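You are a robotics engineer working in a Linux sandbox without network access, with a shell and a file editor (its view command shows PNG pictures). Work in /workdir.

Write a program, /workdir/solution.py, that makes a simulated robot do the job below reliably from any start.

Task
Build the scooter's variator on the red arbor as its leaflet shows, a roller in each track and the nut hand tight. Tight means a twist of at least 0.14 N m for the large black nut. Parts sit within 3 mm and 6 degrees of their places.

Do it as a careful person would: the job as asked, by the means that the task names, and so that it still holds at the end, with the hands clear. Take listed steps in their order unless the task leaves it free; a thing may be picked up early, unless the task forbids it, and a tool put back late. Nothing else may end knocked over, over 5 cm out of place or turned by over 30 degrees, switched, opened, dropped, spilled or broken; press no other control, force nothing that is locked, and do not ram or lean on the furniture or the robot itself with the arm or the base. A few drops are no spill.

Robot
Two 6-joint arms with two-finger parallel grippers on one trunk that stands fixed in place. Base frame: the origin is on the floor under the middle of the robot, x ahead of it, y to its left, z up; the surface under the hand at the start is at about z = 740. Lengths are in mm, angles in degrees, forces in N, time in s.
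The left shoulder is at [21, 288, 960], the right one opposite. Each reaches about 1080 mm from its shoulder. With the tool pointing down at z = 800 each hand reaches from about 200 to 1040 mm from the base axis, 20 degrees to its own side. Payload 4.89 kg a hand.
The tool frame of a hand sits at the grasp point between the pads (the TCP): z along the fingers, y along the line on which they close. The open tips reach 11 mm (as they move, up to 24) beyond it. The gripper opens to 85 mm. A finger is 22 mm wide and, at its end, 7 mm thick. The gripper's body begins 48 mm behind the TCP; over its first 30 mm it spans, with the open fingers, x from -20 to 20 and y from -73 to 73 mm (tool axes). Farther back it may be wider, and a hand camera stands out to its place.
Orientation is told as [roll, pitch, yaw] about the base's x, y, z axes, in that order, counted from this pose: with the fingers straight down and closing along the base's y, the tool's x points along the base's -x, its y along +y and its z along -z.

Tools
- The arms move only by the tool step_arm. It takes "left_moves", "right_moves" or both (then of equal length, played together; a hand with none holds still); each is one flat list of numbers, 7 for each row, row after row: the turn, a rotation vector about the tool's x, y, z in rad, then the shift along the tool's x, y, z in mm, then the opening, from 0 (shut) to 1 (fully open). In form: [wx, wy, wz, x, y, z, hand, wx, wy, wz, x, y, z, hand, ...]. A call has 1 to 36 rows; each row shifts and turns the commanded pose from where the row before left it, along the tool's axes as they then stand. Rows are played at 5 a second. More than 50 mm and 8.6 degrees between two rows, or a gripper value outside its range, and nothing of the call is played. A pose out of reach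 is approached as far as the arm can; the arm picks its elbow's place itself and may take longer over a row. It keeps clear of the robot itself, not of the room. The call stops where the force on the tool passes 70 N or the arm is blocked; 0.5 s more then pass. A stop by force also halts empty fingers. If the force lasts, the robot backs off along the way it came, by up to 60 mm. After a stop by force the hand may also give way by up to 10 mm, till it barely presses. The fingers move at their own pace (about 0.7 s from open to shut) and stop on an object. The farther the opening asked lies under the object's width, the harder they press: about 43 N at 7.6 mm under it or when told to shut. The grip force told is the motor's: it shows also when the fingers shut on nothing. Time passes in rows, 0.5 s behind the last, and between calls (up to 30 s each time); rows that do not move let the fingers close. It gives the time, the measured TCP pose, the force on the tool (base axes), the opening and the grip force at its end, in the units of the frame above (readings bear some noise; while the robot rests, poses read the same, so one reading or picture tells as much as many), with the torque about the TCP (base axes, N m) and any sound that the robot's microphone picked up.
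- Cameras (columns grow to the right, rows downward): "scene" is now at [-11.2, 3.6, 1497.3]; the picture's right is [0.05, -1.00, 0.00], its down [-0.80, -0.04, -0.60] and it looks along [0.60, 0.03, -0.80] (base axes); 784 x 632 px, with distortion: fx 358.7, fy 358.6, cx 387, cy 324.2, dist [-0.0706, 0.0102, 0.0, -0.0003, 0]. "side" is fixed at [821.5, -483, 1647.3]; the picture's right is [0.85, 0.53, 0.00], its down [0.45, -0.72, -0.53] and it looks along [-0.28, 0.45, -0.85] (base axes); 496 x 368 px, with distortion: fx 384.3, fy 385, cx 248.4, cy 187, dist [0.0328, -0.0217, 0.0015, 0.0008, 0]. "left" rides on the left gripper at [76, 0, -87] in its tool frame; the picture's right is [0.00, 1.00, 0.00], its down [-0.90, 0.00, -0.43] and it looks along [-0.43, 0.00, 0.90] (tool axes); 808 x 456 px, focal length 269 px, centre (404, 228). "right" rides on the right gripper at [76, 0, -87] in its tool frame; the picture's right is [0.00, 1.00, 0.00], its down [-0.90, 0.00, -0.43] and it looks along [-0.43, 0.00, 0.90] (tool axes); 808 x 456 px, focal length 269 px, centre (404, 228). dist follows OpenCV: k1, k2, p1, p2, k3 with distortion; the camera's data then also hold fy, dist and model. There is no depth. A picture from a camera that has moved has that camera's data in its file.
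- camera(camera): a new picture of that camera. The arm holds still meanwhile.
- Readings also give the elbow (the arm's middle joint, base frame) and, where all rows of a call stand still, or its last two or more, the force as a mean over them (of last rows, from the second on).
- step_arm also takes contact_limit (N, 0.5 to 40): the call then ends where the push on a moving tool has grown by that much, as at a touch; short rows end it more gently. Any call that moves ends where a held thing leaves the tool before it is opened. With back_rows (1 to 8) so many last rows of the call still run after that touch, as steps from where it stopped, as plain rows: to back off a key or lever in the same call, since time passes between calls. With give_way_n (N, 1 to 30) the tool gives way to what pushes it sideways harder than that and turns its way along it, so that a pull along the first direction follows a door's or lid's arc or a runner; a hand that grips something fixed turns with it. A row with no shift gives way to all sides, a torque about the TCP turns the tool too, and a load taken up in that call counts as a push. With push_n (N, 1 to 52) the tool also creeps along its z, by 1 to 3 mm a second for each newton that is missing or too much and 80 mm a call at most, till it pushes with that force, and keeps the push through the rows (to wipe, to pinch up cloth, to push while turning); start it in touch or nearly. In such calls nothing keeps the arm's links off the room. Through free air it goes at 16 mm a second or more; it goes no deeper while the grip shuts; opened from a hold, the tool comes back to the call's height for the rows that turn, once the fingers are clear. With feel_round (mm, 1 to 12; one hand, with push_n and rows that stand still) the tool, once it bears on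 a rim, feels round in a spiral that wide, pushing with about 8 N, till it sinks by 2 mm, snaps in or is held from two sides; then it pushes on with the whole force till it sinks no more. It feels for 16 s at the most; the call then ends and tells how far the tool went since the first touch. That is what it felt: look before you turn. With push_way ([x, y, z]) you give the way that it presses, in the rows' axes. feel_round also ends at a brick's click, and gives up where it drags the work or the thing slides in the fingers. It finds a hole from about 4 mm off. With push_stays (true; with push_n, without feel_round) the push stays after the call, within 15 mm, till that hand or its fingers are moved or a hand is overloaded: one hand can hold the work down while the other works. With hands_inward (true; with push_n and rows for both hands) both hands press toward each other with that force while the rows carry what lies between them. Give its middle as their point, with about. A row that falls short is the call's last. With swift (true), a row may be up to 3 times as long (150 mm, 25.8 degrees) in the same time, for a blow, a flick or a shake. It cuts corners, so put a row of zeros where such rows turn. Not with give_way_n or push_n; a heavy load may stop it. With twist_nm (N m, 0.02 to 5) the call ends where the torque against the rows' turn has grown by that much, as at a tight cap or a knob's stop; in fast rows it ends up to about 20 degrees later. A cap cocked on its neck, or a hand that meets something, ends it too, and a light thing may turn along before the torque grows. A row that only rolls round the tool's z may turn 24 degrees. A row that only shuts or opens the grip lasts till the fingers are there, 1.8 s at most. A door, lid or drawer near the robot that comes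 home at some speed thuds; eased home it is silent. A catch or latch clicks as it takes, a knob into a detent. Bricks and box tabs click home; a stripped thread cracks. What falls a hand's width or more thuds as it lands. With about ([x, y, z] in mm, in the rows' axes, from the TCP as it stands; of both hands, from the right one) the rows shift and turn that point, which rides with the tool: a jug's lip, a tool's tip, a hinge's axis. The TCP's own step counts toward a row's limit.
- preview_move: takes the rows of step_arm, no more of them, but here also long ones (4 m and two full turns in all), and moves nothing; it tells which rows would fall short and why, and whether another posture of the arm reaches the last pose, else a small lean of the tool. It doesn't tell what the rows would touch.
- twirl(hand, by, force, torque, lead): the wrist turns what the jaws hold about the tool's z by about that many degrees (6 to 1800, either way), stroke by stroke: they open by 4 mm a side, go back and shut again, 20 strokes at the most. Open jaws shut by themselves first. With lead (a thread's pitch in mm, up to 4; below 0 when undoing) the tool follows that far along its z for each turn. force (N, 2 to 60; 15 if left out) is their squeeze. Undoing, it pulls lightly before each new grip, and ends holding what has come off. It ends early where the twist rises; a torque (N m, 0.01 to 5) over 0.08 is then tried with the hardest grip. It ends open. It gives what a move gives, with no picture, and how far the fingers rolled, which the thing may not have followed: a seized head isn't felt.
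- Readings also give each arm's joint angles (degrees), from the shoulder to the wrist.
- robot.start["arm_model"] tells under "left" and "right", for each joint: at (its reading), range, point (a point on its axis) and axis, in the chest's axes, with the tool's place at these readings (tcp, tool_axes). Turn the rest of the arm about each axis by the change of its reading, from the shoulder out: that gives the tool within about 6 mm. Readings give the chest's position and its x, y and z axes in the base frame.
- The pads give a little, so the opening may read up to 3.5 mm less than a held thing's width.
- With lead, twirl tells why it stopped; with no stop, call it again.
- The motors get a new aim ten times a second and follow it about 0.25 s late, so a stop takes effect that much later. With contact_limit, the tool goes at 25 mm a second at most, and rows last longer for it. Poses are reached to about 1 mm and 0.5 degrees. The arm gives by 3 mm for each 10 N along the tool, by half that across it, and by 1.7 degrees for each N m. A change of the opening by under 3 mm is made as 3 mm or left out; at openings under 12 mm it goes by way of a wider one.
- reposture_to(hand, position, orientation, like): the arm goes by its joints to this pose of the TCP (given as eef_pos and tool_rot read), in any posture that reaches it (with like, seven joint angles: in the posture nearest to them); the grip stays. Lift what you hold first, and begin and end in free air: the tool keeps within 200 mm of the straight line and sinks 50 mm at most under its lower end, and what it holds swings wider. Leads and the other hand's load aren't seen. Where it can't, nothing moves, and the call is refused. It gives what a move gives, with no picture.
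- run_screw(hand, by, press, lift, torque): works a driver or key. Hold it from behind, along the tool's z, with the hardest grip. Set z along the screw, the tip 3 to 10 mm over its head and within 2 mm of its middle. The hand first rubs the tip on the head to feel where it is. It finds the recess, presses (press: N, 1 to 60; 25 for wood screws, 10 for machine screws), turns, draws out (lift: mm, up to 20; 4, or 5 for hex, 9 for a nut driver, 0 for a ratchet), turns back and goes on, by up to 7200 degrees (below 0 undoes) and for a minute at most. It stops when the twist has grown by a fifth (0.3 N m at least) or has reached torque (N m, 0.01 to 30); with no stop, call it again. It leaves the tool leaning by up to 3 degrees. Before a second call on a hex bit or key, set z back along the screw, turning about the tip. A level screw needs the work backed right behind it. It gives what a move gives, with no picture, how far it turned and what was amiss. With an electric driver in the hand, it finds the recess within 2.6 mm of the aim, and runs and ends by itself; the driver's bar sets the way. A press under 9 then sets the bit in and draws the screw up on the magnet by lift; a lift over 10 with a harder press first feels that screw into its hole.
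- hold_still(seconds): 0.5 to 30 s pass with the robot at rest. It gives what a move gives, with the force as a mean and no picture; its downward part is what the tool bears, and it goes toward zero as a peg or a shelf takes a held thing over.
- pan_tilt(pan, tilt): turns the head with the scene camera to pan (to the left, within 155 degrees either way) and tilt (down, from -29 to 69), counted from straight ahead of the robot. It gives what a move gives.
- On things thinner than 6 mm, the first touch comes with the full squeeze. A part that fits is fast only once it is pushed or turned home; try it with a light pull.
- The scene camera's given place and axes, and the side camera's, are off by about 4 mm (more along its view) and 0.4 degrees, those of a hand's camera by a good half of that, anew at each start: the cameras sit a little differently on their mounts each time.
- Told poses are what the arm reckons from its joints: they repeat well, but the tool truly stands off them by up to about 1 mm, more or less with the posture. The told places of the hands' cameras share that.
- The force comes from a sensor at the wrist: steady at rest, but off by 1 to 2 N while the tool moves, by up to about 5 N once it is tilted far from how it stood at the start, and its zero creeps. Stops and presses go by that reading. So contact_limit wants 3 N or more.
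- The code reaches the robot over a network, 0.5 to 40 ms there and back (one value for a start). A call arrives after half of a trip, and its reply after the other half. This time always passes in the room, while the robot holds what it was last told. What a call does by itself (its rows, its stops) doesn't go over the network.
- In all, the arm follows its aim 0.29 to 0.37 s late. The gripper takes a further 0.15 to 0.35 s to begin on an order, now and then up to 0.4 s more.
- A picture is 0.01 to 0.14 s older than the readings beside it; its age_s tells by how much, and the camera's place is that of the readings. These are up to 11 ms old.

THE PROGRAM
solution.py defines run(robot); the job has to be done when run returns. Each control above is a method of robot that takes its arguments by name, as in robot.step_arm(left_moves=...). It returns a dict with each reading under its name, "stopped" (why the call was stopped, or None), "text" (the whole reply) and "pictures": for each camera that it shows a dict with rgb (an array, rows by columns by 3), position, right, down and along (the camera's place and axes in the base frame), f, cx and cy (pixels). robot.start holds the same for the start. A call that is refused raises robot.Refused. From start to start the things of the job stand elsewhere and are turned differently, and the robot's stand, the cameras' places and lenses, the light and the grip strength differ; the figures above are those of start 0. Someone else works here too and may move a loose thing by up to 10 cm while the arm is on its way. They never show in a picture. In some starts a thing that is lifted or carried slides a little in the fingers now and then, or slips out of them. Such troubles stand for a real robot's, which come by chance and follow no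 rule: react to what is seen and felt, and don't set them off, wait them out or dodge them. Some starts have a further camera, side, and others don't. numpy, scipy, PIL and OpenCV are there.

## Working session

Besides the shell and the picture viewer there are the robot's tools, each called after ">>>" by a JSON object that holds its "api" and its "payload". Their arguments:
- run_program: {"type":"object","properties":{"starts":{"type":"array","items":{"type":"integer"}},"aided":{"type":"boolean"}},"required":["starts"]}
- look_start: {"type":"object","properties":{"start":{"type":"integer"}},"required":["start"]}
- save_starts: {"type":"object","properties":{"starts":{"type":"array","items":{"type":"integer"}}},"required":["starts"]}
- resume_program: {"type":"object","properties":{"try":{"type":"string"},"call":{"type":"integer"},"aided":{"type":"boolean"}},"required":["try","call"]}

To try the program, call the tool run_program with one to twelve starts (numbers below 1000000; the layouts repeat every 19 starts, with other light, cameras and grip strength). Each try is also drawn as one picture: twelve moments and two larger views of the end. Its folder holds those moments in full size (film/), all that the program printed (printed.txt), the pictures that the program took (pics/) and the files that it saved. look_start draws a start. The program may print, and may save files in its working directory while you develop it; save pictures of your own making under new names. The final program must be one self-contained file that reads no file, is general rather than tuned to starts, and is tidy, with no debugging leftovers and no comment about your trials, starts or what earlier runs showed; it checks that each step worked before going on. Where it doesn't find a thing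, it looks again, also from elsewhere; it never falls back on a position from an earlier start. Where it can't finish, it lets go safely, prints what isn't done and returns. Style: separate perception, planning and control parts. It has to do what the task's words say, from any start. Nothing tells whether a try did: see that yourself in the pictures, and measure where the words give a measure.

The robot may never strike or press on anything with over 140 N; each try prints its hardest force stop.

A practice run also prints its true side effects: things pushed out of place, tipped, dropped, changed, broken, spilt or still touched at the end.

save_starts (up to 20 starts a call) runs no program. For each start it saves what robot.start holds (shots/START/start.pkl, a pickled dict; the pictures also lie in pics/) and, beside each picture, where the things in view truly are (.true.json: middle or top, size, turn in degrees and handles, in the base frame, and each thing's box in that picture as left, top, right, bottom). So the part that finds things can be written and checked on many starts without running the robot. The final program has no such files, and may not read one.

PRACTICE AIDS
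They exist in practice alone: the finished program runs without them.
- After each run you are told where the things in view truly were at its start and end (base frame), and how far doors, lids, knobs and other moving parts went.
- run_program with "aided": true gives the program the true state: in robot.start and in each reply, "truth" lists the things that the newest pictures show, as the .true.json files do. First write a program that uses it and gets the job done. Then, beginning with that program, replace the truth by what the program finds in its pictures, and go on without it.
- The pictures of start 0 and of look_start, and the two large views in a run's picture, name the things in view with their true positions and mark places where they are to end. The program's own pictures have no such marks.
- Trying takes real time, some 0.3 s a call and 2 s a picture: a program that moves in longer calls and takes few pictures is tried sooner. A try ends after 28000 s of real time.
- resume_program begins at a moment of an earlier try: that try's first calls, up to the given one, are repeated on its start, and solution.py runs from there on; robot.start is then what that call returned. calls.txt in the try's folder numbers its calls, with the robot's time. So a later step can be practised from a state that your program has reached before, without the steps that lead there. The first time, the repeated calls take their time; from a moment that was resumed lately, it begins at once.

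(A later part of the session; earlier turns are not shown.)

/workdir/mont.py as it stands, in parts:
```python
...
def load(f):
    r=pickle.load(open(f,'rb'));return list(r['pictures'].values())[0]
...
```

```bash
cd /workdir; sed -n 30,45p runs/024_start15/trace.txt | cut -c1-260; echo ...; sed -n 70,95p runs/024_start15/trace.txt | cut -c1-260; echo ...; sed -n 138,185p runs/024_start15/trace.txt | cut -c1-260; cat dev_tail.py; cat lg.py; cat rl.py
```

```text
#238   feel_down [765.8] -> 2.9 [492.7, 199.6, 768.7, -15.7, -19.7, 0.0] F[-0.3, 0.6, 0.9] w18.8
#247   examine [[612.7, 268.6, 756.3]] -> <face [612.9, 268.6, 756.9] y-0.1 l0.1 s0.82 ~lley face[0.9, -0.4, -0.1] y-108 t0> 
#247 pick [{l [612.9, 268.6, 791.6, -2.0, 0.0] w30/44 c0.0 f0}]
#255   feel_down [791.6] -> -0.4 [613.2, 268.9, 791.2, -1.9, -0.2, -0.1] F[-0.4, 0.1, 0.5] w43.9
#256   pinch [29.5] -> True 
#258   in_fingers  -> <face [613.1, 269.0, 756.9] y178.1 l0.1 s0.84 ~lley face[0.1, -0.0, -0.1] y-115 t0> w28.7 in tool [0.5, 0.1, 36.0]
#260   STOP stopped in row 3 (left hand): the held thing left the tool; the commanded pose is now the measured one
#261 SETBACK the pulley face has slipped
#268   read_stack  -> [] []
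#284   read_stack  -> [] []
#284   stray_on_stack  -> None 
#284 survey_table []
#331   examine [[611.7, 269.1, 756.2]] -> <face [612.0, 269.5, 756.8] y0.4 l0.0 s0.86 ~lley face[-0.0, 0.5, -0.2] y-114 t0> 
#331 pick [{l [612.0, 269.5, 791.6, -6.4, 0.0] w30/44 c0.0 f0}]
#338   feel_down [791.6] -> 0.6 [612.4, 269.3, 792.2, -6.4, -0.1, -0.1] F[-0.6, 0.0, 0.6] w43.6
#339   pinch [29.5] -> True 
...
#422 pick [{l [455.9, 387.3, 785.2, 11.2, 0.1] w36/46 c0.0 f0}]
#428   feel_down [785.2] -> 0.1 [456.2, 387.2, 785.3, 11.2, -0.1, 0.2] F[-0.4, 0.0, 0.4] w45.2
#429   pinch [35.6] -> True 
#431   in_fingers  -> <cup [455.8, 387.1, 760.2] y11.0 l0.1 s0.62 ~oller cup[0.8, 0.1, 0.2] y101 t0> w36.0 in tool [0.3, -0.1, 25.6]
#432   STOP stopped in row 2 (left hand): the held thing left the tool; the commanded pose is now the measured one
#433   STOP stopped in row 2 (left hand): the held thing left the tool; the commanded pose is now the measured one
#433 SETBACK the roller cup has slipped
#433 survey_table []
#480   examine [[466.0, 387.6, 759.8]] -> <cup [466.3, 388.1, 760.4] y11.4 l0.1 s0.64 ~oller cup[0.3, 0.1, 0.4] y102 t0> 
#480 pick [{l [466.3, 388.1, 785.2, 11.4, 0.1] w36/46 c0.0 f0}]
#486   feel_down [785.3] -> -0.3 [466.1, 388.3, 785.0, 11.6, -0.1, 0.1] F[-0.9, 0.0, 0.6] w45.9
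#487   pinch [35.6] -> True 
#489   in_fingers  -> <cup [465.9, 387.8, 760.4] y11.8 l0.1 s0.62 ~oller cup[0.9, -0.2, 0.4] y102 t0> w36.0 in tool [0.1, -0.1, 25.6]
#491   STOP stopped in row 5 (left hand): the held thing left the tool; the commanded pose is now the measured one
#492 SETBACK the roller cup has slipped
#499   read_stack  -> [] []
#511   read_stack  -> [] []
#511   stray_on_stack  -> None 
#511 survey_table []
#558   examine [[466.9, 382.6, 759.2]] -> <cup [467.2, 383.1, 760.3] y11.2 l0.1 s0.65 ~oller cup[0.2, 0.1, 0.3] y101 t0> 
#558 pick [{l [467.2, 383.1, 785.2, 11.2, -0.0] w36/46 c0.0 f0}]
#566   feel_down [785.1] -> -0.4 [466.7, 383.5, 784.7, 11.4, 0.0, -0.1] F[-0.3, 0.1, 0.2] w45.2
#567   pinch [35.6] -> True 
#569   in_fingers  -> <cup [466.8, 383.4, 760.3] y11.1 l0.0 s0.62 ~oller cup[0.8, 0.4, 0.3] y101 t0> w36.0 in tool [-0.1, -0.0, 25.6]
#573   check_hold  -> [0.2 0.1] <cup [626.6, 84.6, 910.5] y-61.7 l0.3 s0.60 ~oller cup[0.6, -0.4, 0.5] y28 t0>
#575   feel_down [857.9] -> 0.2 [626.9, 84.7, 858.1, -61.5, 0.3, -0.1] F[-0.9, -0.1, -2.8] w36.0
...
#747   examine [[585.6, -200.6, 758.5]] -> <roller [585.7, -200.7, 758.6] y0.8 l0.0 s0.70 ~er weight[0.7, 0.3, -0.4] y2 t90> 
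#747 pick [{r [585.7, -200.7, 783.2, 0.8, 0.0] w14/28 c0.0 f0}]
#755   feel_down [783.2] -> 0.8 [585.8, -200.8, 784.0, 0.6, 0.1, -0.2] F[0.3, 0.6, 0.9] w28.1
#756   pinch [14.0] -> True 
#758   in_fingers  -> <roller [586.1, -200.9, 758.6] y-179.4 l0.0 s0.74 ~er weight[1.1, 0.1, -0.4] y3 t90> w13.9 in tool [-0.3, -0.1, 25.2]
#760   STOP stopped in row 12 (right hand): the held thing left the tool; the commanded pose is now the measured one
#761 SETBACK the roller has slipped
#767   read_stack  -> [] [<roller [602.1, 67.6, 831.0] y-141.4 l0.1 s0.54 ~er weight[0.1, -0.4, -0.0] y-143 t90> <roller [628.9, 55.5, 830.3] y-83.2 l1.0 s0.51 ~er weight[0.9, -0.5, -0.7] y97 t90> <roller [652.9, 73.0, 829.9] y-21.6 l0.5 s0.51 ~er weight[0.9, 
#779   read_stack  -> [] [<roller [602.3, 67.8, 830.9] y-144.8 l0.6 s0.52 ~er weight[0.3, -0.2, -0.1] y-143 t90> <roller [628.9, 55.6, 830.9] y-84.0 l0.4 s0.50 ~er weight[0.9, -0.4, -0.1] y97 t90> <roller [652.1, 72.3, 831.0] y-22.1 l0.2 s0.56 ~er weight[0.1, 
#779   stray_on_stack  -> None 
#779 survey_table []
#822 SETBACK the right arm did not get there
#822 survey_table []
#823 SETBACK the right arm did not get there
#823 survey_table []
#867   STOP stopped in row 4 (right hand): the force on the tool passed its limit at 79 N (the readings are from after the
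#867 SETBACK the right arm did not get there
#867 survey_table []
#911   STOP stopped in row 5 (right hand): the force on the tool passed its limit at 70 N (the readings are from after the
#911 SETBACK the right arm did not get there
#911 survey_table []
#955 SETBACK the right arm did not get there
#955 survey_table []
#957 SETBACK the right arm did not get there
#957 survey_table []
#1004 SETBACK the right arm did not get there
#1004 survey_table []
#1005 SETBACK the right arm did not get there
#1005 survey_table []
#1006 SETBACK the right arm did not get there
#1006 survey_table []
#1007 SETBACK the right arm did not get there
#1007 survey_table []
#1051 SETBACK the right arm did not get there
#1051 survey_table []
#1053 SETBACK the right arm did not get there
#1053 survey_table []
#1096 SETBACK the right arm did not get there
#1097 SETBACK the right arm did not get there


# ---- development only
import pickle, time, traceback, sys
np.set_printoptions(suppress=True,legacy='1.25',linewidth=200)
SPENT={};CALLS=[];LOG=[];TRACE=[];TRUTH={}
def note(*a): TRACE.append('#%d '%len(LOG)+' '.join(str(x) for x in a))
class Recorder:
    def __init__(s,robot): s.robot=robot;s.start=robot.start;s.Refused=robot.Refused
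    def __getattr__(s,name):
        def call(**kw):
            t0=time.time();r=getattr(s.robot,name)(**kw);SPENT[name]=SPENT.get(name,0)+time.time()-t0
            q={k:v for k,v in r.items() if k not in('text','pictures','arm_model')}
            if name=='camera': q['pictures']={k:{**p,'rgb':None} for k,p in r['pictures'].items()};TRUTH['now']=r.get('truth') or []
            else: q.pop('truth',None)
            LOG.append((name,kw,q))
            if r.get('stopped') and 'as much as was asked' not in r['stopped']: note('  STOP',r['stopped'][:110])
            return r
        return call
def show(x,truth=True):
    if isinstance(x,Thing):
        t=min(TRUTH.get('now') or [None],key=lambda t:t and np.linalg.norm(t['centre']-x.place))
        tt=''
        if truth and t and np.linalg.norm(t['centre']-x.place)<25: tt=' ~%s%s y%d t%d'%(t['name'][-9:],(x.place-t['centre']).round(1).tolist(),t['yaw'],t['tilt'])
        return '<%s %s y%.1f l%.1f s%.2f%s>'%(x.shape.name.split()[-1],x.place.round(1).tolist(),x.yaw,x.lean,x.support,tt)
    if isinstance(x,Grasp): return '{%s %s w%.0f/%.0f c%.1f f%d}'%(x.side[0],x.pose.round(1).tolist()[:5],x.width,x.opening,x.cost,x.flip)
    if isinstance(x,Shape): return x.name.split()[-1]
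    if isinstance(x,np.ndarray): return str(x.round(1).tolist())
    if isinstance(x,(list,tuple)): return '['+' '.join(show(y) for y in x)+']'
    if isinstance(x,float): return '%.1f'%x
    if isinstance(x,(View,Job,Hand,Stack)): return ''
    return str(x)
def traced(owner,name,args=True,extra=None):
    f=owner[name] if isinstance(owner,dict) else getattr(owner,name)
    def g(*a,**k):
        if args=='before': note(name,show(a[1:]))
        r=f(*a,**k)
        if args!='before': note(' ',name,show(a[1:2]) if args else '','->',show(r),extra(r,*a) if extra else '')
        return r
    if isinstance(owner,dict): owner[name]=g
    else: setattr(owner,name,g)
G=globals()
for n in('do_step','pick','put_down','survey_table'): traced(Job,n,'before')
traced(Job,'examine');traced(Job,'check_hold',False,lambda r,j:show(j.hand.held))
traced(Job,'find_fixtures',False,lambda r,j:show([*j.stack.arbors.values(),j.board,*j.loose])+show([h.mount for h in j.hands.values()]))
traced(Hand,'feel_down',True,lambda r,h,*a:'%s F%s w%.1f'%(show(h.pose),h.reply[h.side+'_force'],h.width))
traced(Hand,'pinch',True,lambda r,h,*a:'%s w%.1f g%.1f F%s'%(a,h.width,h.reply[h.side+'_grip_force'],h.reply[h.side+'_force']) if not r else '')
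traced(Hand,'twirl',True,lambda r,h,*a:'%s %s'%(show(h.pose),h.reply.get('fingers rolled')))
traced(G,'in_fingers',False,lambda r,t,v,*a:'w%.1f in tool %s'%(v.width,show(r.seen_from(v.pose).place)))
traced(G,'read_stack',False,lambda r,st,shape,vs,side:show(st.parts[shape]+(st.parts[CUP] if shape is ROLLER else st.parts[PLATE] if shape is SLIDE else [])))
_look=Hand.look
def look(s):
    v=_look(s);v.tag=(len(LOG),s.side,v.pose,v.width);v.hand=s;return v
Hand.look=look
def plain(x):
    if isinstance(x,View): return ('#view',*x.tag,x.hand.mount,x.hand.wood_hue)
    if isinstance(x,Thing): return ('#thing',x.shape.name,x.place,x.axes,x.support,x.evidence)
    if isinstance(x,Shape): return ('#shape',x.name)
    if isinstance(x,Stack): return ('#stack',plain(list(x.arbors.values())),plain(x.things[1:]))
    if isinstance(x,Survey): return None
    if isinstance(x,(list,tuple)): return [plain(y) for y in x]
    return x
def kept(name):
    f=G[name]
    def g(*a,**k):
        p=plain(a);r=f(*a,**k);CALLS.append((len(LOG),name,p,{n:plain(v) for n,v in k.items()},plain(r)));return r
    G[name]=g
traced(G,'stray_on_stack',False)
traced(G,'propped',False)
for n in('stray_on_stack','propped','recognised','in_fingers','still_in_fingers','read_stack'): kept(n)
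_sv=Survey.__init__
def _svi(s,views): _sv(s,views);CALLS.append((len(LOG),'Survey',[plain(views)],{},None))
Survey.__init__=_svi
_init=Setback.__init__
def _noted(s,*a): note('SETBACK',*a);_init(s,*a)
Setback.__init__=_noted
_run=run
def run(robot):
    t0=time.time();c0=time.process_time()
    try: _run(Recorder(robot))
    except Exception: print(traceback.format_exc()[-150:]);note(traceback.format_exc())
    finally:
        open('trace.txt','w').write('\n'.join(TRACE)+'\n')
        pickle.dump(({k:v for k,v in robot.start.items() if k!='pictures'},LOG,CALLS),open('log.pkl','wb'))
        print('calls',len(LOG),'real %.0f cpu %.0f'%(time.time()-t0,time.process_time()-c0),{k[:3]:round(v) for k,v in SPENT.items()},'setbacks',sum('SETBACK' in l for l in TRACE))
import sys,pickle,glob
import numpy as np
d=glob.glob('runs/%s'%sys.argv[1])[0]
start,log,calls=pickle.load(open(d+'/log.pkl','rb'))
for spec in sys.argv[2:]:
    a,_,b=spec.partition('-')
    for n in range(int(a),int(b or a)+1):
        name,kw,r=log[n-1]
        side='left' if 'left_moves' in kw or 'left' in (kw.get('hand'),kw.get('camera')) else 'right'
        if name=='camera': print(n,'cam',side);continue
        m=np.array(kw.get(side+'_moves',[0]*7)).reshape(-1,7)
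        print(n,name[:5],side[0],len(m),'op%.1f'%(m[-1,6]*85),{k:v for k,v in kw.items() if 'moves' not in k},r.get('clock'),r[side+'_eef_pos'],r[side+'_tool_rot'],'F',r[side+'_force'],'w',r[side+'_grip_width'],'g',r[side+'_grip_force'],(r.get('stopped') or '')[:90],r.get('sound',''))
# offline access to a recorded run:  R=Run('019_start1'); R.call(n) -> (name,args,kw,result); R.view(n)
from dev import *
import os
M=use()
SH={v.name:v for v in vars(M).values() if isinstance(v,M.Shape)}
class Run:
    def __init__(s,run):
        s.dir=glob.glob('runs/%s*'%run)[0] if not os.path.isdir('runs/'+run) else 'runs/'+run
        s.start,s.log,s.calls=pickle.load(open(s.dir+'/log.pkl','rb'));s.cache={}
    def truth(s,n):
        while s.log[n-1][0]!='camera': n-=1
        return s.log[n-1][2].get('truth') or []
    def rgb(s,n,side):
        fs=sorted((f for f in glob.glob(s.dir+'/pics/*.png') if '/000_' not in f),key=lambda f:int(f.split('/')[-1].split('_')[0]))
        f=fs[sum(c[0]=='camera' for c in s.log[:n])-1];assert side in f
        return cv2.imread(f)[...,::-1]
    def un(s,x):
        if isinstance(x,tuple) and x and isinstance(x[0],str):
            if x[0]=='#view':
                _,n,side,pose,w,mount,hue=x
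                if n not in s.cache:
                    if len(s.cache)>24: s.cache.clear()
                    p=dict(s.log[n-1][2]['pictures'][side]);p['rgb']=s.rgb(n,side);s.cache[n]=v=M.View(p,pose,w,mount,hue);v.n=n;v.side=side
                return s.cache[n]
            if x[0]=='#thing': return M.Thing(SH[x[1]],*x[2:])
            if x[0]=='#shape': return SH[x[1]]
            if x[0]=='#stack':
                st=M.Stack(dict(zip(M.SIDES,s.un(x[1]))))
                for t in s.un(x[2]): st.parts[t.shape].append(t)
                return st
        if isinstance(x,list): return [s.un(y) for y in x]
        return x
    def get(s,c): return c[1],s.un(c[2]),{k:s.un(v) for k,v in c[3].items()},s.un(c[4])
    def call(s,n,name=None): return s.get(min((c for c in s.calls if name in(None,c[1])),key=lambda c:abs(c[0]-n)))
    def each(s,name): 
        for c in s.calls:
            if c[1]==name: yield (c[0],*s.get(c)[1:])
def near_truth(R,n,p):
    t=min(R.truth(n) or [None],key=lambda t:t and np.linalg.norm(t['centre']-p));return t
```

```bash
cd /workdir; cat > lj.py <<'E'
import sys,pickle,glob
import numpy as np
d=glob.glob('runs/%s'%sys.argv[1])[0]
start,log,calls=pickle.load(open(d+'/log.pkl','rb'))
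for spec in sys.argv[2:]:
    a,_,b=spec.partition('-')
    for n in range(int(a),int(b or a)+1):
        name,kw,r=log[n-1]
        side='left' if 'left_moves' in kw or 'left' in (kw.get('hand'),kw.get('camera')) else 'right'
        if name=='camera':continue
        m=np.array(kw.get(side+'_moves',[0]*7)).reshape(-1,7)
        if len(m)==1 and abs(m[0,:6]).max()<1e-6: continue
        print(n,side[0],len(m),r[side+'_eef_pos'],r[side+'_tool_rot'],'F',r[side+'_force'],'J',r[side+'_joint angles'],'E',r[side+'_elbow'],(r.get('stopped') or '')[:160])
E
python3 lj.py 024_start15 800-826 862-868 908-912 953-957 1002-1007; python3 lg.py 024_start15 258-261 429-434 489-492 756-762
```

```text
800 r 15 [429.3, -519.7, 1099.7] [0.0, 0.2, 0.1] F [0.1, 0.6, -0.2] J [-35.5, -18.1, 0.0, 111.3, 93.1, 90.1, -35.6] E [-43.8, -337.0, 1363.9] 
801 l 5 [410.0, 439.8, 1040.4] [0.4, -0.2, 20.3] F [0.2, -0.2, 0.7] J [-25.5, -22.4, 0.0, 122.8, 100.6, 90.3, -5.2] E [-83.2, 344.0, 1352.9] 
805 l 5 [588.9, 441.0, 1040.8] [0.3, -0.3, 20.2] F [-0.4, 0.4, 0.3] J [-16.8, 4.4, 0.0, 100.5, 105.2, 90.3, 3.5] E [93.0, 423.1, 1383.7] 
808 l 5 [769.7, 441.7, 1041.4] [0.3, -0.2, 20.2] F [-0.2, -0.1, 0.6] J [-12.5, 29.2, 0.0, 67.8, 97.2, 90.3, 7.7] E [264.0, 457.9, 1331.0] 
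811 l 6 [770.3, 211.3, 1038.8] [0.3, -0.2, 20.2] F [-0.2, 0.1, 0.6] J [6.1, 33.9, 0.0, 60.7, 94.7, 90.4, 26.3] E [295.0, 387.8, 1313.1] 
814 l 5 [590.3, 209.4, 1038.7] [0.2, -0.4, 20.2] F [-0.2, 0.0, -0.2] J [8.2, 10.1, 0.0, 94.4, 104.7, 90.4, 28.5] E [133.2, 401.9, 1378.0] 
817 l 5 [410.0, 208.5, 1038.2] [0.2, -0.4, 20.3] F [0.3, -0.1, 0.2] J [12.3, -12.8, 0.0, 116.8, 104.1, 90.4, 32.5] E [-34.0, 433.1, 1374.0] 
820 l 10 [428.9, 519.5, 1101.6] [0.3, -0.2, 0.4] F [-0.4, 0.0, 0.1] J [-35.5, -18.5, 0.0, 111.4, 93.3, 90.1, -35.1] E [-45.1, 336.0, 1363.1] 
821 r 36 [858.3, -716.9, 827.3] [-0.4, -0.1, 59.8] F [-6.4, 1.4, 7.6] J [-29.5, 58.9, 0.0, 47.6, 106.9, 89.9, -89.3] E [380.1, -592.9, 1180.0] 
822 r 2 [859.3, -718.3, 817.8] [-3.2, -0.3, 59.5] F [-14.5, 0.5, 24.3] J [-29.6, 58.1, 0.0, 51.5, 112.8, 89.7, -89.1] E [376.9, -591.9, 1185.1] 
823 r 1 [859.5, -717.1, 817.6] [-1.6, -0.3, 59.6] F [-9.1, 3.6, 12.0] J [-29.5, 58.9, 0.0, 49.4, 109.9, 89.7, -89.1] E [380.1, -592.9, 1180.0] 
824 r 1 [859.9, -716.9, 820.2] [-0.1, -0.1, 59.7] F [-2.3, 0.1, 0.3] J [-29.4, 59.6, 0.0, 47.2, 106.9, 89.9, -89.2] E [383.0, -594.1, 1174.8] 
825 r 36 [504.9, -434.4, 1019.4] [0.1, 0.3, -9.2] F [0.7, -0.2, 0.2] J [-19.4, -6.4, 0.0, 114.3, 107.6, 90.0, -10.1] E [18.0, -398.0, 1381.9] 
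826 r 6 [446.5, -389.6, 1042.4] [0.3, 0.4, -20.3] F [0.2, -0.1, -0.4] J [-15.9, -16.2, 0.0, 118.4, 101.9, 89.7, 4.3] E [-52.0, -381.1, 1368.1] 
862 l 5 [445.7, 80.2, 1039.4] [0.4, -0.2, -19.7] F [-0.1, 0.3, 0.6] J [26.5, 2.4, 0.0, 102.9, 105.4, 90.4, 6.7] E [72.9, 406.0, 1384.9] 
865 l 14 [429.2, 519.5, 1102.4] [0.1, -0.2, 0.0] F [-0.4, -0.4, 0.3] J [-35.6, -18.4, 0.0, 111.2, 93.1, 90.0, -35.6] E [-45.1, 336.1, 1363.1] 
866 r 36 [870.9, -702.4, 860.1] [-0.2, 0.5, -74.1] F [0.6, 0.2, 0.9] J [-28.3, 59.3, 0.0, 41.6, 100.4, 89.8, 45.9] E [384.9, -587.1, 1177.0] 
867 r 4 [877.6, -707.6, 841.7] [7.0, -1.5, -73.7] F [-4.8, 2.4, 2.5] J [-29.4, 56.9, 0.0, 51.1, 114.0, 86.1, 44.4] E [374.0, -589.1, 1192.1] stopped in row 4 (right hand): the force on the tool passed its limit at 79 N (the readings are from after the stop); the commanded pose is now the measured one
868 r 1 [877.4, -706.7, 857.1] [5.9, -1.4, -73.9] F [0.1, 0.2, 0.0] J [-29.2, 56.6, 0.0, 49.0, 110.7, 86.8, 44.8] E [373.1, -586.9, 1194.2] 
909 l 12 [429.4, 518.9, 1100.7] [0.1, -0.2, 0.0] F [-0.5, -0.6, 0.0] J [-35.5, -18.4, 0.0, 111.5, 93.3, 90.0, -35.4] E [-45.0, 335.9, 1362.8] 
910 r 36 [870.1, -707.6, 867.3] [-0.4, -0.2, -74.0] F [-0.1, 0.6, 0.4] J [-28.4, 59.1, 0.0, 41.1, 99.9, 90.4, 45.6] E [383.9, -587.1, 1179.0] 
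911 r 5 [877.7, -712.9, 843.0] [6.3, -1.7, -74.0] F [-3.1, 2.1, 1.4] J [-29.5, 57.4, 0.0, 49.7, 112.8, 86.7, 44.5] E [374.9, -589.9, 1189.1] stopped in row 5 (right hand): the force on the tool passed its limit at 70 N (the readings are from after the stop); the commanded pose is now the measured one
912 r 1 [877.0, -711.8, 852.5] [5.1, -1.6, -74.5] F [-1.2, 0.0, 0.2] J [-29.2, 57.3, 0.0, 48.1, 110.2, 87.5, 45.3] E [376.1, -589.0, 1189.2] 
953 l 12 [429.3, 519.2, 1099.8] [0.1, -0.2, 0.0] F [-0.2, 0.1, 0.2] J [-35.5, -18.4, 0.0, 111.6, 93.4, 90.0, -35.5] E [-45.0, 336.0, 1363.0] 
954 r 36 [864.6, -702.1, 868.5] [-0.5, 0.0, -73.1] F [0.3, 0.4, 0.5] J [-28.3, 57.7, 0.0, 43.4, 100.8, 90.3, 44.8] E [379.9, -584.0, 1187.1] 
955 r 5 [879.0, -709.4, 844.4] [6.8, -1.9, -74.0] F [-36.3, 7.9, 51.2] J [-29.3, 57.6, 0.0, 49.6, 113.2, 86.5, 44.7] E [375.8, -590.2, 1186.9] 
956 r 1 [878.4, -709.4, 845.0] [6.0, -1.9, -74.0] F [-34.4, 6.5, 44.6] J [-29.2, 57.8, 0.0, 48.9, 112.2, 87.1, 44.8] E [376.9, -589.0, 1186.0] 
957 r 36 [556.6, -369.4, 999.7] [0.9, 6.3, -5.4] F [0.2, 0.0, 0.8] J [-9.9, 5.2, 0.0, 104.5, 103.3, 89.6, -4.5] E [98.9, -420.0, 1383.1] 
1003 r 1 [875.2, -715.6, 824.2] [-0.5, 0.3, 29.4] F [-0.8, 1.5, 1.0] J [-28.7, 62.1, 0.0, 41.7, 104.0, 90.6, -58.0] E [393.0, -594.1, 1158.9] 
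1004 r 21 [875.3, -714.7, 839.4] [6.4, -1.5, -73.7] F [-26.2, 3.5, 49.3] J [-29.8, 57.9, 0.0, 49.6, 112.9, 86.4, 44.0] E [375.9, -593.0, 1186.0] 
1005 r 1 [874.1, -714.7, 839.8] [5.5, -1.4, -73.7] F [-30.1, 3.7, 41.5] J [-29.6, 58.1, 0.0, 48.9, 111.6, 87.0, 44.1] E [377.0, -592.1, 1184.1] 
1006 r 1 [874.2, -715.2, 841.4] [4.3, -1.2, -73.5] F [-29.4, 4.1, 30.3] J [-29.5, 58.6, 0.0, 47.3, 109.6, 87.7, 44.1] E [379.2, -592.0, 1181.1] 
1007 r 1 [878.7, -714.4, 848.7] [1.9, -0.3, -74.2] F [-13.0, 3.0, 13.2] J [-29.0, 60.5, 0.0, 41.6, 103.6, 88.8, 45.2] E [387.0, -593.0, 1169.0] 
258 cam left
259 step_ l 2 op19.5 {} 430.4 [613.1, 268.8, 811.6] [-0.1, -0.1, -1.9] F [-0.9, 0.1, -2.5] w 28.7 g 35.2  
260 step_ l 12 op19.5 {} 431.4 [614.7, 258.6, 877.6] [-0.1, -0.1, -2.9] F [-0.8, 0.0, -0.2] w 19.1 g 0.1 stopped in row 3 (left hand): the held thing left the tool; the commanded pose is now the  
261 step_ l 3 op19.5 {} 432.6 [614.7, 258.7, 877.2] [-0.2, 0.0, -3.0] F [-0.7, 0.5, 0.0] w 19.1 g 0.0  
429 step_ l 3 op27.6 {} 666.5 [456.1, 387.2, 785.8] [0.1, -0.1, 11.2] F [-1.2, 0.5, 1.4] w 36.0 g 30.7  
430 step_ l 1 op27.6 {} 667.3 [456.1, 387.2, 785.8] [0.1, -0.1, 11.2] F [-1.4, 0.8, 2.2] w 36.0 g 30.6  
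431 cam left
432 step_ l 2 op27.6 {} 668.8 [456.0, 386.4, 806.0] [0.2, -0.1, 11.2] F [-0.6, 0.1, -0.1] w 27.1 g 0.0 stopped in row 2 (left hand): the held thing left the tool; the commanded pose is now the  
433 step_ l 3 op27.6 {} 669.4 [455.9, 386.4, 805.9] [0.2, -0.1, 11.2] F [-0.7, 0.2, -0.2] w 27.1 g 0.1 stopped in row 2 (left hand): the held thing left the tool; the commanded pose is now the  
434 step_ l 1 op27.6 {} 670.2 [455.6, 386.4, 846.9] [0.2, -0.2, 11.1] F [-1.1, -0.1, -0.5] w 27.1 g 0.1  
489 cam left
490 step_ l 2 op27.6 {} 737.5 [465.9, 387.9, 805.4] [0.0, -0.1, 11.6] F [-0.5, 0.1, -3.6] w 36.0 g 37.5  
491 step_ l 18 op27.6 {} 738.9 [496.3, 330.5, 842.0] [0.0, 0.3, -2.5] F [-1.2, -0.3, 0.0] w 25.7 g 0.1 stopped in row 5 (left hand): the held thing left the tool; the commanded pose is now the  
492 step_ l 3 op27.6 {} 740.1 [496.3, 330.5, 842.0] [0.0, 0.3, -2.5] F [-0.5, 0.1, -0.5] w 28.4 g 0.2  
756 step_ r 3 op6.0 {} 1100.5 [585.8, -200.8, 783.8] [-0.2, 0.1, 0.6] F [0.0, 0.5, 0.6] w 13.9 g 32.7  
757 step_ r 1 op6.0 {} 1101.3 [585.8, -200.8, 783.8] [-0.2, 0.1, 0.6] F [0.1, 0.5, 0.8] w 13.9 g 32.7  
758 cam right
759 step_ r 2 op6.0 {} 1102.3 [585.5, -201.0, 803.5] [-0.2, 0.1, 0.6] F [0.1, 0.7, -0.6] w 13.9 g 32.8  
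760 step_ r 18 op6.0 {} 1105.1 [610.2, 7.7, 906.7] [-0.3, 0.5, 64.4] F [-0.4, 0.0, -0.3] w 5.6 g 0.0 stopped in row 12 (right hand): the held thing left the tool; the commanded pose is now th 
761 step_ r 3 op6.0 {} 1106.3 [610.2, 7.7, 906.6] [-0.3, 0.4, 64.4] F [-0.3, 0.2, 0.1] w 5.6 g 0.1  
762 step_ r 5 op85.0 {} 1108.9 [626.9, 84.8, 890.7] [0.2, 0.0, 60.3] F [0.5, 0.3, 0.2] w 85.1 g 0.1  
```

```bash
cd /workdir; cat src/d_survey.py; cat src/a_head.py
```

```text
# =============================================================================
# Perception: the table from high above
# =============================================================================

HUES = {ROLLER: (1.1, -0.48), SHIM: (-0.2, 0.1), WASHER: (0.05, -0.1),
        SLIDE: (0.33, -0.13), SLEEVE: (0.33, -0.13), NUT: (0.33, -0.13)}


def tint_of(view):
    """How much bluer, redder and lighter than the table top each pixel is; notes the table's hue."""
    red, green, blue = np.moveaxis(np.log(cv2.GaussianBlur(view.rgb, (0, 0), 0.7) + 8), -1, 0)
    tint = np.dstack([blue - red, red - green, green])
    near = (view.from_above(~view.hidden, TABLE) > 0.99) & (np.linalg.norm(MAP - view.place[:2], axis=-1) < 350)
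    seen = view.from_above(tint, TABLE)[near]
    wood = np.percentile(seen, 25, axis=0)
    for _ in range(3):
        wood = np.median(seen[np.abs(seen[:, 0] - wood[0]) < 0.1], axis=0)
    view.wood_hue = float(wood[0])
    return (tint - wood).astype(np.float32)


def peaks(values, least, spacing):
    """The places of a map's local maxima, highest first."""
    tops = (values >= widened(values, spacing)) & (values > least)
    found = []
    for place in MAP[tops][np.argsort(-values[tops])]:
        if all(apart(place, other) > spacing for other in found):
            found.append(place)
    return found


def footprint(things):
    return np.any([thing.relief > 0 for thing in things], axis=0)


def tall_bodies(thing):
    """Cylinders round the parts of a thing that hide the table behind them."""
    if thing.shape is ARBOR:
        cylinders = [(22, 10, 38), (12, 10, 147)]
    elif thing.shape in (FACE, CUP):
        cylinders = [(60, 0, thing.shape.height - 6)]
    else:
        cylinders = []
    return [np.vstack([circle(r, z, 8)[:, :3] for z in heights]) + thing.point(0, 0, 0) for r, *heights in cylinders]


@dataclass(eq=False)
class Spot:
    """A place that stands out in the survey: its hue, and how clearly it is a thing of its own."""
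    place: np.ndarray
    hue: np.ndarray
    merit: float

    def hue_gap(self, shape):
        return float(np.linalg.norm(self.hue - HUES[shape]))


class Survey:
    """What pictures from high above tell: where the table is bare, and where things lie."""

    def __init__(self, views):
        self.views = views
        self.tints = [tint_of(view) for view in views]
        self.bare = np.zeros(MAP_SIZE, bool)
        for view, tint in zip(views, self.tints):
            wood = (np.abs(tint) < [0.17, 0.12, 1.2]).all(axis=2) & ~view.hidden
            wood = cv2.morphologyEx(wood.astype(np.uint8), cv2.MORPH_OPEN, np.ones((13, 13), np.uint8))
            self.bare |= view.from_above(wood, TABLE + 5) > 0.99
        patches, _ = ndimage.label(self.bare)
        self.bare = patches == np.bincount(patches[self.bare]).argmax()
        outline = cv2.convexHull(np.argwhere(self.bare)[:, ::-1].astype(np.int32))
        self.table = cv2.fillConvexPoly(np.zeros(MAP_SIZE, np.uint8), outline, 1).astype(bool)
        self.bulk = cv2.GaussianBlur(depth_within(self.table & ~self.bare), (0, 0), 1.5)
        self.tint = self.mosaic()

    def mosaic(self, bodies=()):
        """The tints on the map, each cell from the nearest view in which no body hides it."""
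        total, weights = 0.0, 1e-30
        for view, tint in zip(self.views, self.tints):
            seen = view.from_above(~(view.hidden | view.shadow(bodies)), TABLE + 10) > 0.99
            weight = seen * (1 + (np.linalg.norm(MAP - view.place[:2], axis=-1) / 380) ** 2) ** -14
            total = total + weight[..., None] * view.from_above(tint, TABLE + 10)
            weights = weights + weight
        return (total / weights[..., None]).astype(np.float32)

    def views_of(self, place, count=4):
        point = np.array([place[0], place[1], TABLE])
        return sorted((v for v in self.views if v.shows(v.pixels(point))), key=lambda v: apart(v.place, place))[:count]

    def arbor(self):
        """The arbor, known by its red square, or None."""
        red = cv2.morphologyEx((self.tint[..., 1] > 0.22).astype(np.uint8), cv2.MORPH_CLOSE, np.ones((9, 9), np.uint8))
        fits = []
        for border in cv2.findContours(red, cv2.RETR_EXTERNAL, cv2.CHAIN_APPROX_SIMPLE)[0]:
            middle, sides, _ = cv2.minAreaRect(border)
            if 110 < CELL * min(sides) and CELL * max(sides) < 170:
                place = MAP_CORNER + CELL * np.array(middle[::-1])
                fits.append(located(ARBOR, self.views_of(place), place, TABLE, 14))
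        return best_of(fits, 0.3)

    def board(self):
        """The roller board, known by its two rows of blue rollers, or None."""
        blue = np.clip(self.tint[..., 0], 0, 1)
        dots = np.clip(cv2.GaussianBlur(blue, (0, 0), 2.5) - cv2.GaussianBlur(blue, (0, 0), 8), 0, None)
        yaws = np.arange(-32, 33, 2.0)
        match = np.array([sum(ndimage.shift(dots, -(turn("z", yaw) @ bed)[:2] / CELL, order=0) for bed in BEDS)
                          for yaw in yaws])
        fits = []
        for place in filter(self.views_of, peaks(match.max(axis=0), 1.5, 20)[:3]):
            rest = Rest(turn("z", yaws[match.argmax(axis=0)[cells(place)]] - 3), BOARD.height / 2, 6)
            fits.append(located(BOARD, self.views_of(place), place, TABLE, 12, [rest]))
        return best_of(fits, 0.5)

    def large_parts(self, shapes, known):
        """Those of the large shapes that lie on the table, apart from the known things."""
        fits = []
        for place in peaks(self.bulk, 14, 30):
            size = self.bulk[cells(place)]
            if all(apart(place, thing.place) > 30 for thing in known):
                fits.append(best_of([located(shape, self.views_of(place), place, TABLE, 16, keep=2)
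                                     for shape in shapes if 0.45 < size / shape.radius < 1.3], 0.28))
        found = [best_of([t for t in fits if t and t.shape is shape], 0) for shape in shapes]
        return [thing for thing in found if thing]

    def clutter(self, known):
        """A height map of what else stands on the table, such as the leaflets."""
        explained = depth_within(~footprint(known)) < 10
        depth = depth_within(self.table & ~self.bare & ~explained)
        return (depth > 3) * (TABLE + np.minimum(4 * depth, 270))

    def small_spots(self, known):
        """The spots where something small stands out from what it lies on."""
        flats = [thing for thing in known if thing.shape in (ARBOR, BOARD, PLATE, GEAR) and thing.foot < TABLE + 20]
        tint = self.mosaic([body for thing in known for body in tall_bodies(thing)])
        contrast, ground = tint.copy(), np.zeros(MAP_SIZE, np.float32)
        for thing in flats:
            contrast[thing.relief > 0] -= np.median(tint[thing.relief > 0], axis=0)
            ground = np.maximum(ground, thing.relief)
        contrast = np.clip(contrast * [80, 130, 40] + 128, 0, 255).astype(np.uint8)
        oddness = np.linalg.norm(contrast - cv2.medianBlur(contrast, 25).astype(np.float32), axis=-1) / 8
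        clutter = self.clutter(known)
        bulky = depth_within(clutter < TABLE + 100) < 30
        even = ((widened(ground, 4) + widened(-ground, 4) < 3) & (depth_within(self.table) > 10) & ~bulky)
        even = even.astype(np.float32)
        oddness = (cv2.GaussianBlur(np.minimum(oddness, 4) * even, (0, 0), 2.5)
                   / np.maximum(cv2.GaussianBlur(even, (0, 0), 2.5), 0.7))
        hue = cv2.GaussianBlur(tint, (0, 0), 2)[..., :2]
        crowding = cv2.GaussianBlur((clutter > 0).astype(np.float32), (0, 0), 12)
        return [Spot(place, hue[cells(place)], oddness[cells(place)] - 4 * crowding[cells(place)])
                for place in peaks(oddness, 1.0, 10)
                if all(apart(place, thing.place) > 14 for thing in known if thing.shape is not BOARD)]


# =============================================================================
# Perception: a close look at a part
# =============================================================================

def has_its_hue(thing, views):
    low, high = {ROLLER: (0.65, 9), SHIM: (-9, 0.2), WASHER: (-9, 0.4)}.get(thing.shape, (0.0, 0.8))
    return low < hue_of(thing, views) < high


def convincing(fits, views, covers, favourite=None):
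    """The fit that the pictures bear out best and that leaves the fewest edges over, if any is good enough."""
    merits = {}
    for thing in fits:
        share = explained(thing, views, covers)
        if thing.support > (0.4 if thing.shape is SLIDE and share > 0.7 else 0.47) and has_its_hue(thing, views):
            merits[thing] = thing.support + share + 0.12 * (thing is favourite)
    return max(merits, key=merits.get, default=None)


def recognised(shapes, views, near, levels, covers, radius=12, former=None):
    """The one of the shapes that lies near a place on one of the levels, or as it formerly did; or None."""
    fits = [located(shape, views, near, level, radius, covers=covers) for shape, level in product(shapes, levels)]
    resting, fits = best_of([t for t in fits if has_its_hue(t, views)], 0.25), []
    if resting:
        fits += [resting, refined(resting, views, [2.5, 2.5, 2.5, 8, 8, 0 if resting.shape.round else 8],
                                  resting.axes, covers, reaches=(4, 3, 2, 1.5, 1.5))]
    if former and not any(t.support > 0.55 for t in fits):
        fits.append(tumbled(former, views, 6, 15, 18, covers))
    return convincing(fits, views, covers, resting)


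def propped(shapes, views, near, levels, covers):
    """The one of the small shapes that lies near a place in any attitude, or None."""
    guesses = [Thing(shape, np.array([near[0], near[1], np.mean(levels) + 9])) for shape in shapes if shape in HUES]
    most_lean = {SLIDE: 180, SHIM: 60, WASHER: 60}
    return convincing([tumbled(t, views, 9, most_lean.get(t.shape, 90), 0 if t.shape.round else t.shape.rests[0].period / 2,
                               covers) for t in guesses], views, covers)


def in_fingers(thing, view, twist):
    """Where a thing has come to be between fingers that have closed on it, twisted against its flats."""
    frame = tool_axes(view.pose)
    thing = thing.moved(np.array([*frame[:, 1] * -thing.seen_from(view.pose).place[1], 0, 0, twist]))
    span = 16 if thing.shape in (CUP, PLATE) else 0
    return sought(thing, [view], np.outer(np.arange(-1.5, 1.6, 0.5), frame[:, 0]), spins(span),
                  [0.8, 0.8, 0.15, 0.2, 0.2, span / 5])


def still_in_fingers(thing, view, first_view):
    """Where a carried thing is now: as it was, unless the picture has changed so as to show that it has slid."""
    if len(thing.outline(view)) < 30:
        return thing
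    frame = tool_axes(view.pose)
    steady = refined(thing, [view], [0.3, 0.3, 0.3, 0.1, 0.1, 0.1], frame, reaches=(1.5, 1.5))
    sinks = np.outer(np.arange(-9, 1.1, 0.5), frame[2])
    shifts = (sinks[:, None] + np.outer(np.arange(-2, 2.1, 0.5), [1, 0, 0])).reshape(-1, 3)
    swing = 0 if thing.shape.round and abs(thing.axes[:, 2] @ frame[:, 1]) > 0.9 else 24
    slid = sought(thing, [view], shifts, spins(swing, [0, 1, 0], 3), [1, 0.5, 1.5, 0.1, swing / 6, 0.1], frame)
    at_first = [rated(t.seen_from(view.pose).carried_to(first_view.pose), [first_view]).support for t in (slid, steady)]
    return slid if slid.support - steady.support > 0.12 + max(at_first[0] - at_first[1], 0) else steady


def read_stack(stack, shape, views, side):
    """Notes which seats of a kind of part are taken; gives the parts that are at a seat but not in it."""
    arbor = stack.arbors[side]
    if shape in (ROLLER, SLIDE):
        carrier = CUP if shape is ROLLER else PLATE
        stack.parts[carrier] = [sought(stack.parts[carrier][0], views, shift_grid(2.5, 0.5), spins(60),
                                       [0.7, 0.7, 0.3, 0.2, 0.2, 3], covers=[arbor, *stack.parts[shape]], keep=6)]
    stack.parts[shape], astray = [], []
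    for seat in stack.seats(shape, side):
        if shape is ROLLER:
            along = np.outer(np.arange(-4, 10, 0.6), heading(seat.yaw) + 0.3 * UP)
            thing = sought(seat, views, (along[:, None] + shift_grid(1.2, 0.6)).reshape(-1, 3), spins(6, step=3),
                           [1.5, 1.5, 1.5, 2, 0, 3], turn("z", seat.yaw), [arbor, *stack.parts[CUP]])
        elif shape is SLIDE:
            thing = sought(seat, views, shift_grid(3.6, 0.6), spins(4, step=4), [1.5, 1.5, 1.5, 3, 3, 3],
                           covers=[arbor, *stack.parts[PLATE]])
        else:
            heights = np.arange(-2, ARBOR.height - LEAFLET[shape].foot + 2, 0.7)
            turns = spins(shape.rests[0].period / 2, step=2)
            thing = sought(seat, views, shift_grid(1.2, 0.6, heights), turns, [1, 1, 1, 2, 2, 3], covers=[arbor], keep=6)
        if thing.support > 0.42 and has_its_hue(thing, views):
            seated = abs(thing.place[2] - seat.place[2]) < 2.5 and thing.lean < 8
            (stack.parts[shape] if seated else astray).append(thing)
    return astray


def bluest_point(points, views):
    """That one of the points which lies deepest within blue patches, in all views but one."""
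    shares = []
    for view in views:
        blue = ndimage.binary_fill_holes(cv2.GaussianBlur(view.hues, (0, 0), 1) > 0.75).astype(np.float32)
        shares.append(ndimage.map_coordinates(cv2.GaussianBlur(blue, (0, 0), 7), view.pixels(points).T[::-1], order=1))
    return points[np.sort(shares, axis=0)[1:].sum(axis=0).argmax()]


def stray_on_stack(stack, shape, views, side):
    """A small part that has fallen on the stack and lies anywhere on it, or None."""
    base = stack.arbors[side].point(0, 0, 0)
    covers = [thing for thing in stack.things if thing.shape not in (FACE, SHIM, SLEEVE)]
    levels = [thing.foot + top for flat, top in ((PLATE, 2.5), (GEAR, 10)) for thing in stack.parts[flat]]
    fits = [recognised([shape], views, base, levels, covers, radius=46)] if levels else []
    if shape is ROLLER:
        points = base + shift_grid(50, 2, np.arange(90, 116, 2))
        for roller in stack.parts[ROLLER]:
            points = points[np.linalg.norm(points - roller.place, axis=1) > 15]
        fits = [tumbled(Thing(ROLLER, bluest_point(points, views)), views, 7, 90, 0, covers)]
    elif shape is SLIDE:
        fits += [tumbled(replace(seat, place=seat.place + 7 * UP), views, 10, 60, 36, covers)
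                 for seat in stack.free_seats(SLIDE, side)]
    return best_of([t for t in fits if t and has_its_hue(t, views)
                    and all(np.linalg.norm(t.place - other.place) > 13 for other in stack.parts[shape])], 0.44)
"""Builds the scooter's variator on the red arbor, in the order of its leaflet.

The file has four parts: geometry, perception, planning and control.
Lengths are in mm, angles in degrees and forces in N.  A pose of a hand is the
vector [x, y, z, yaw, pitch, roll]; its yaw is not wrapped, since the wrist
cannot turn all the way round.
"""
from dataclasses import dataclass, field, replace
from functools import cached_property, lru_cache
from itertools import product

import cv2
import numpy as np
from scipy import ndimage
from scipy.spatial.transform import Rotation

# =============================================================================
# Geometry
# =============================================================================

UP = np.array([0.0, 0.0, 1.0])
TOOL_DOWN = np.diag([-1.0, 1.0, -1.0])
SIDES = ("left", "right")
TABLE = 740.0

CELL, MAP_CORNER, MAP_SIZE = 2.0, np.array([200.0, -760.0]), (480, 760)
MAP = MAP_CORNER + CELL * np.stack(np.indices(MAP_SIZE), axis=-1)


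def turn(axes, *angles):
    """Rotation matrix for turns about the named axes (capitals: moving axes)."""
    return Rotation.from_euler(axes, angles if len(angles) > 1 else angles[0], degrees=True).as_matrix()


def unit(v):
    return v / np.maximum(np.linalg.norm(v, axis=-1, keepdims=True), 1e-9)


def heading(angle):
    a = np.radians(angle)
    return np.stack([np.cos(a), np.sin(a), np.zeros_like(a)], axis=-1)


def bearing(v):
    return np.degrees(np.arctan2(v[..., 1], v[..., 0]))


def slant(v):
    """The angle of a unit vector against the upright."""
    return float(np.degrees(np.arccos(np.clip(v[2], -1, 1))))


def wrap(angle, period=360.0):
    return (angle + period / 2) % period - period / 2


def apart(a, b):
    """Distance of two places, seen from above."""
    return float(np.hypot(a[0] - b[0], a[1] - b[1]))


def cells(points):
    """The map's rows and columns under these points."""
    index = np.clip(np.round((points[..., :2] - MAP_CORNER) / CELL).astype(int), 0, np.array(MAP_SIZE) - 1)
    return index[..., 0], index[..., 1]


def depth_within(region):
    """For each cell of a region of the map, how far it lies from the region's border."""
    return CELL * cv2.distanceTransform(region.astype(np.uint8), cv2.DIST_L2, 5)


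def widened(heights, by):
    size = 2 * int(round(by / CELL)) + 1
    return cv2.dilate(heights, cv2.getStructuringElement(cv2.MORPH_ELLIPSE if by < 12 else cv2.MORPH_RECT, (size, size)))


def make_pose(place, yaw=0.0, pitch=0.0, roll=0.0):
    return np.array([*place, yaw, pitch, roll], float)


def tool_axes(pose):
    return Rotation.from_euler("ZYX", pose[..., 3:], degrees=True).as_matrix() @ TOOL_DOWN


def shifted(pose, by):
    return make_pose(pose[:3] + by, *pose[3:])


def at_height(pose, z):
    return make_pose([pose[0], pose[1], z], *pose[3:])


def rolled(pose, by):
    """A pose turned round the line of its fingers."""
    axes = turn("ZYX", *pose[3:]) @ turn("z", by)
    return make_pose(pose[:3], *(pose[3:] + wrap(Rotation.from_matrix(axes).as_euler("ZYX", degrees=True) - pose[3:])))


def tip_reach(width):
    """How far the finger tips reach beyond the TCP at an opening."""
    return float(np.interp(width, [0, 13, 21, 30, 38.5, 48, 59, 72, 85],
                           [23.6, 24.1, 24.1, 23.5, 22.5, 21.1, 18.9, 15.4, 10.8]))
```

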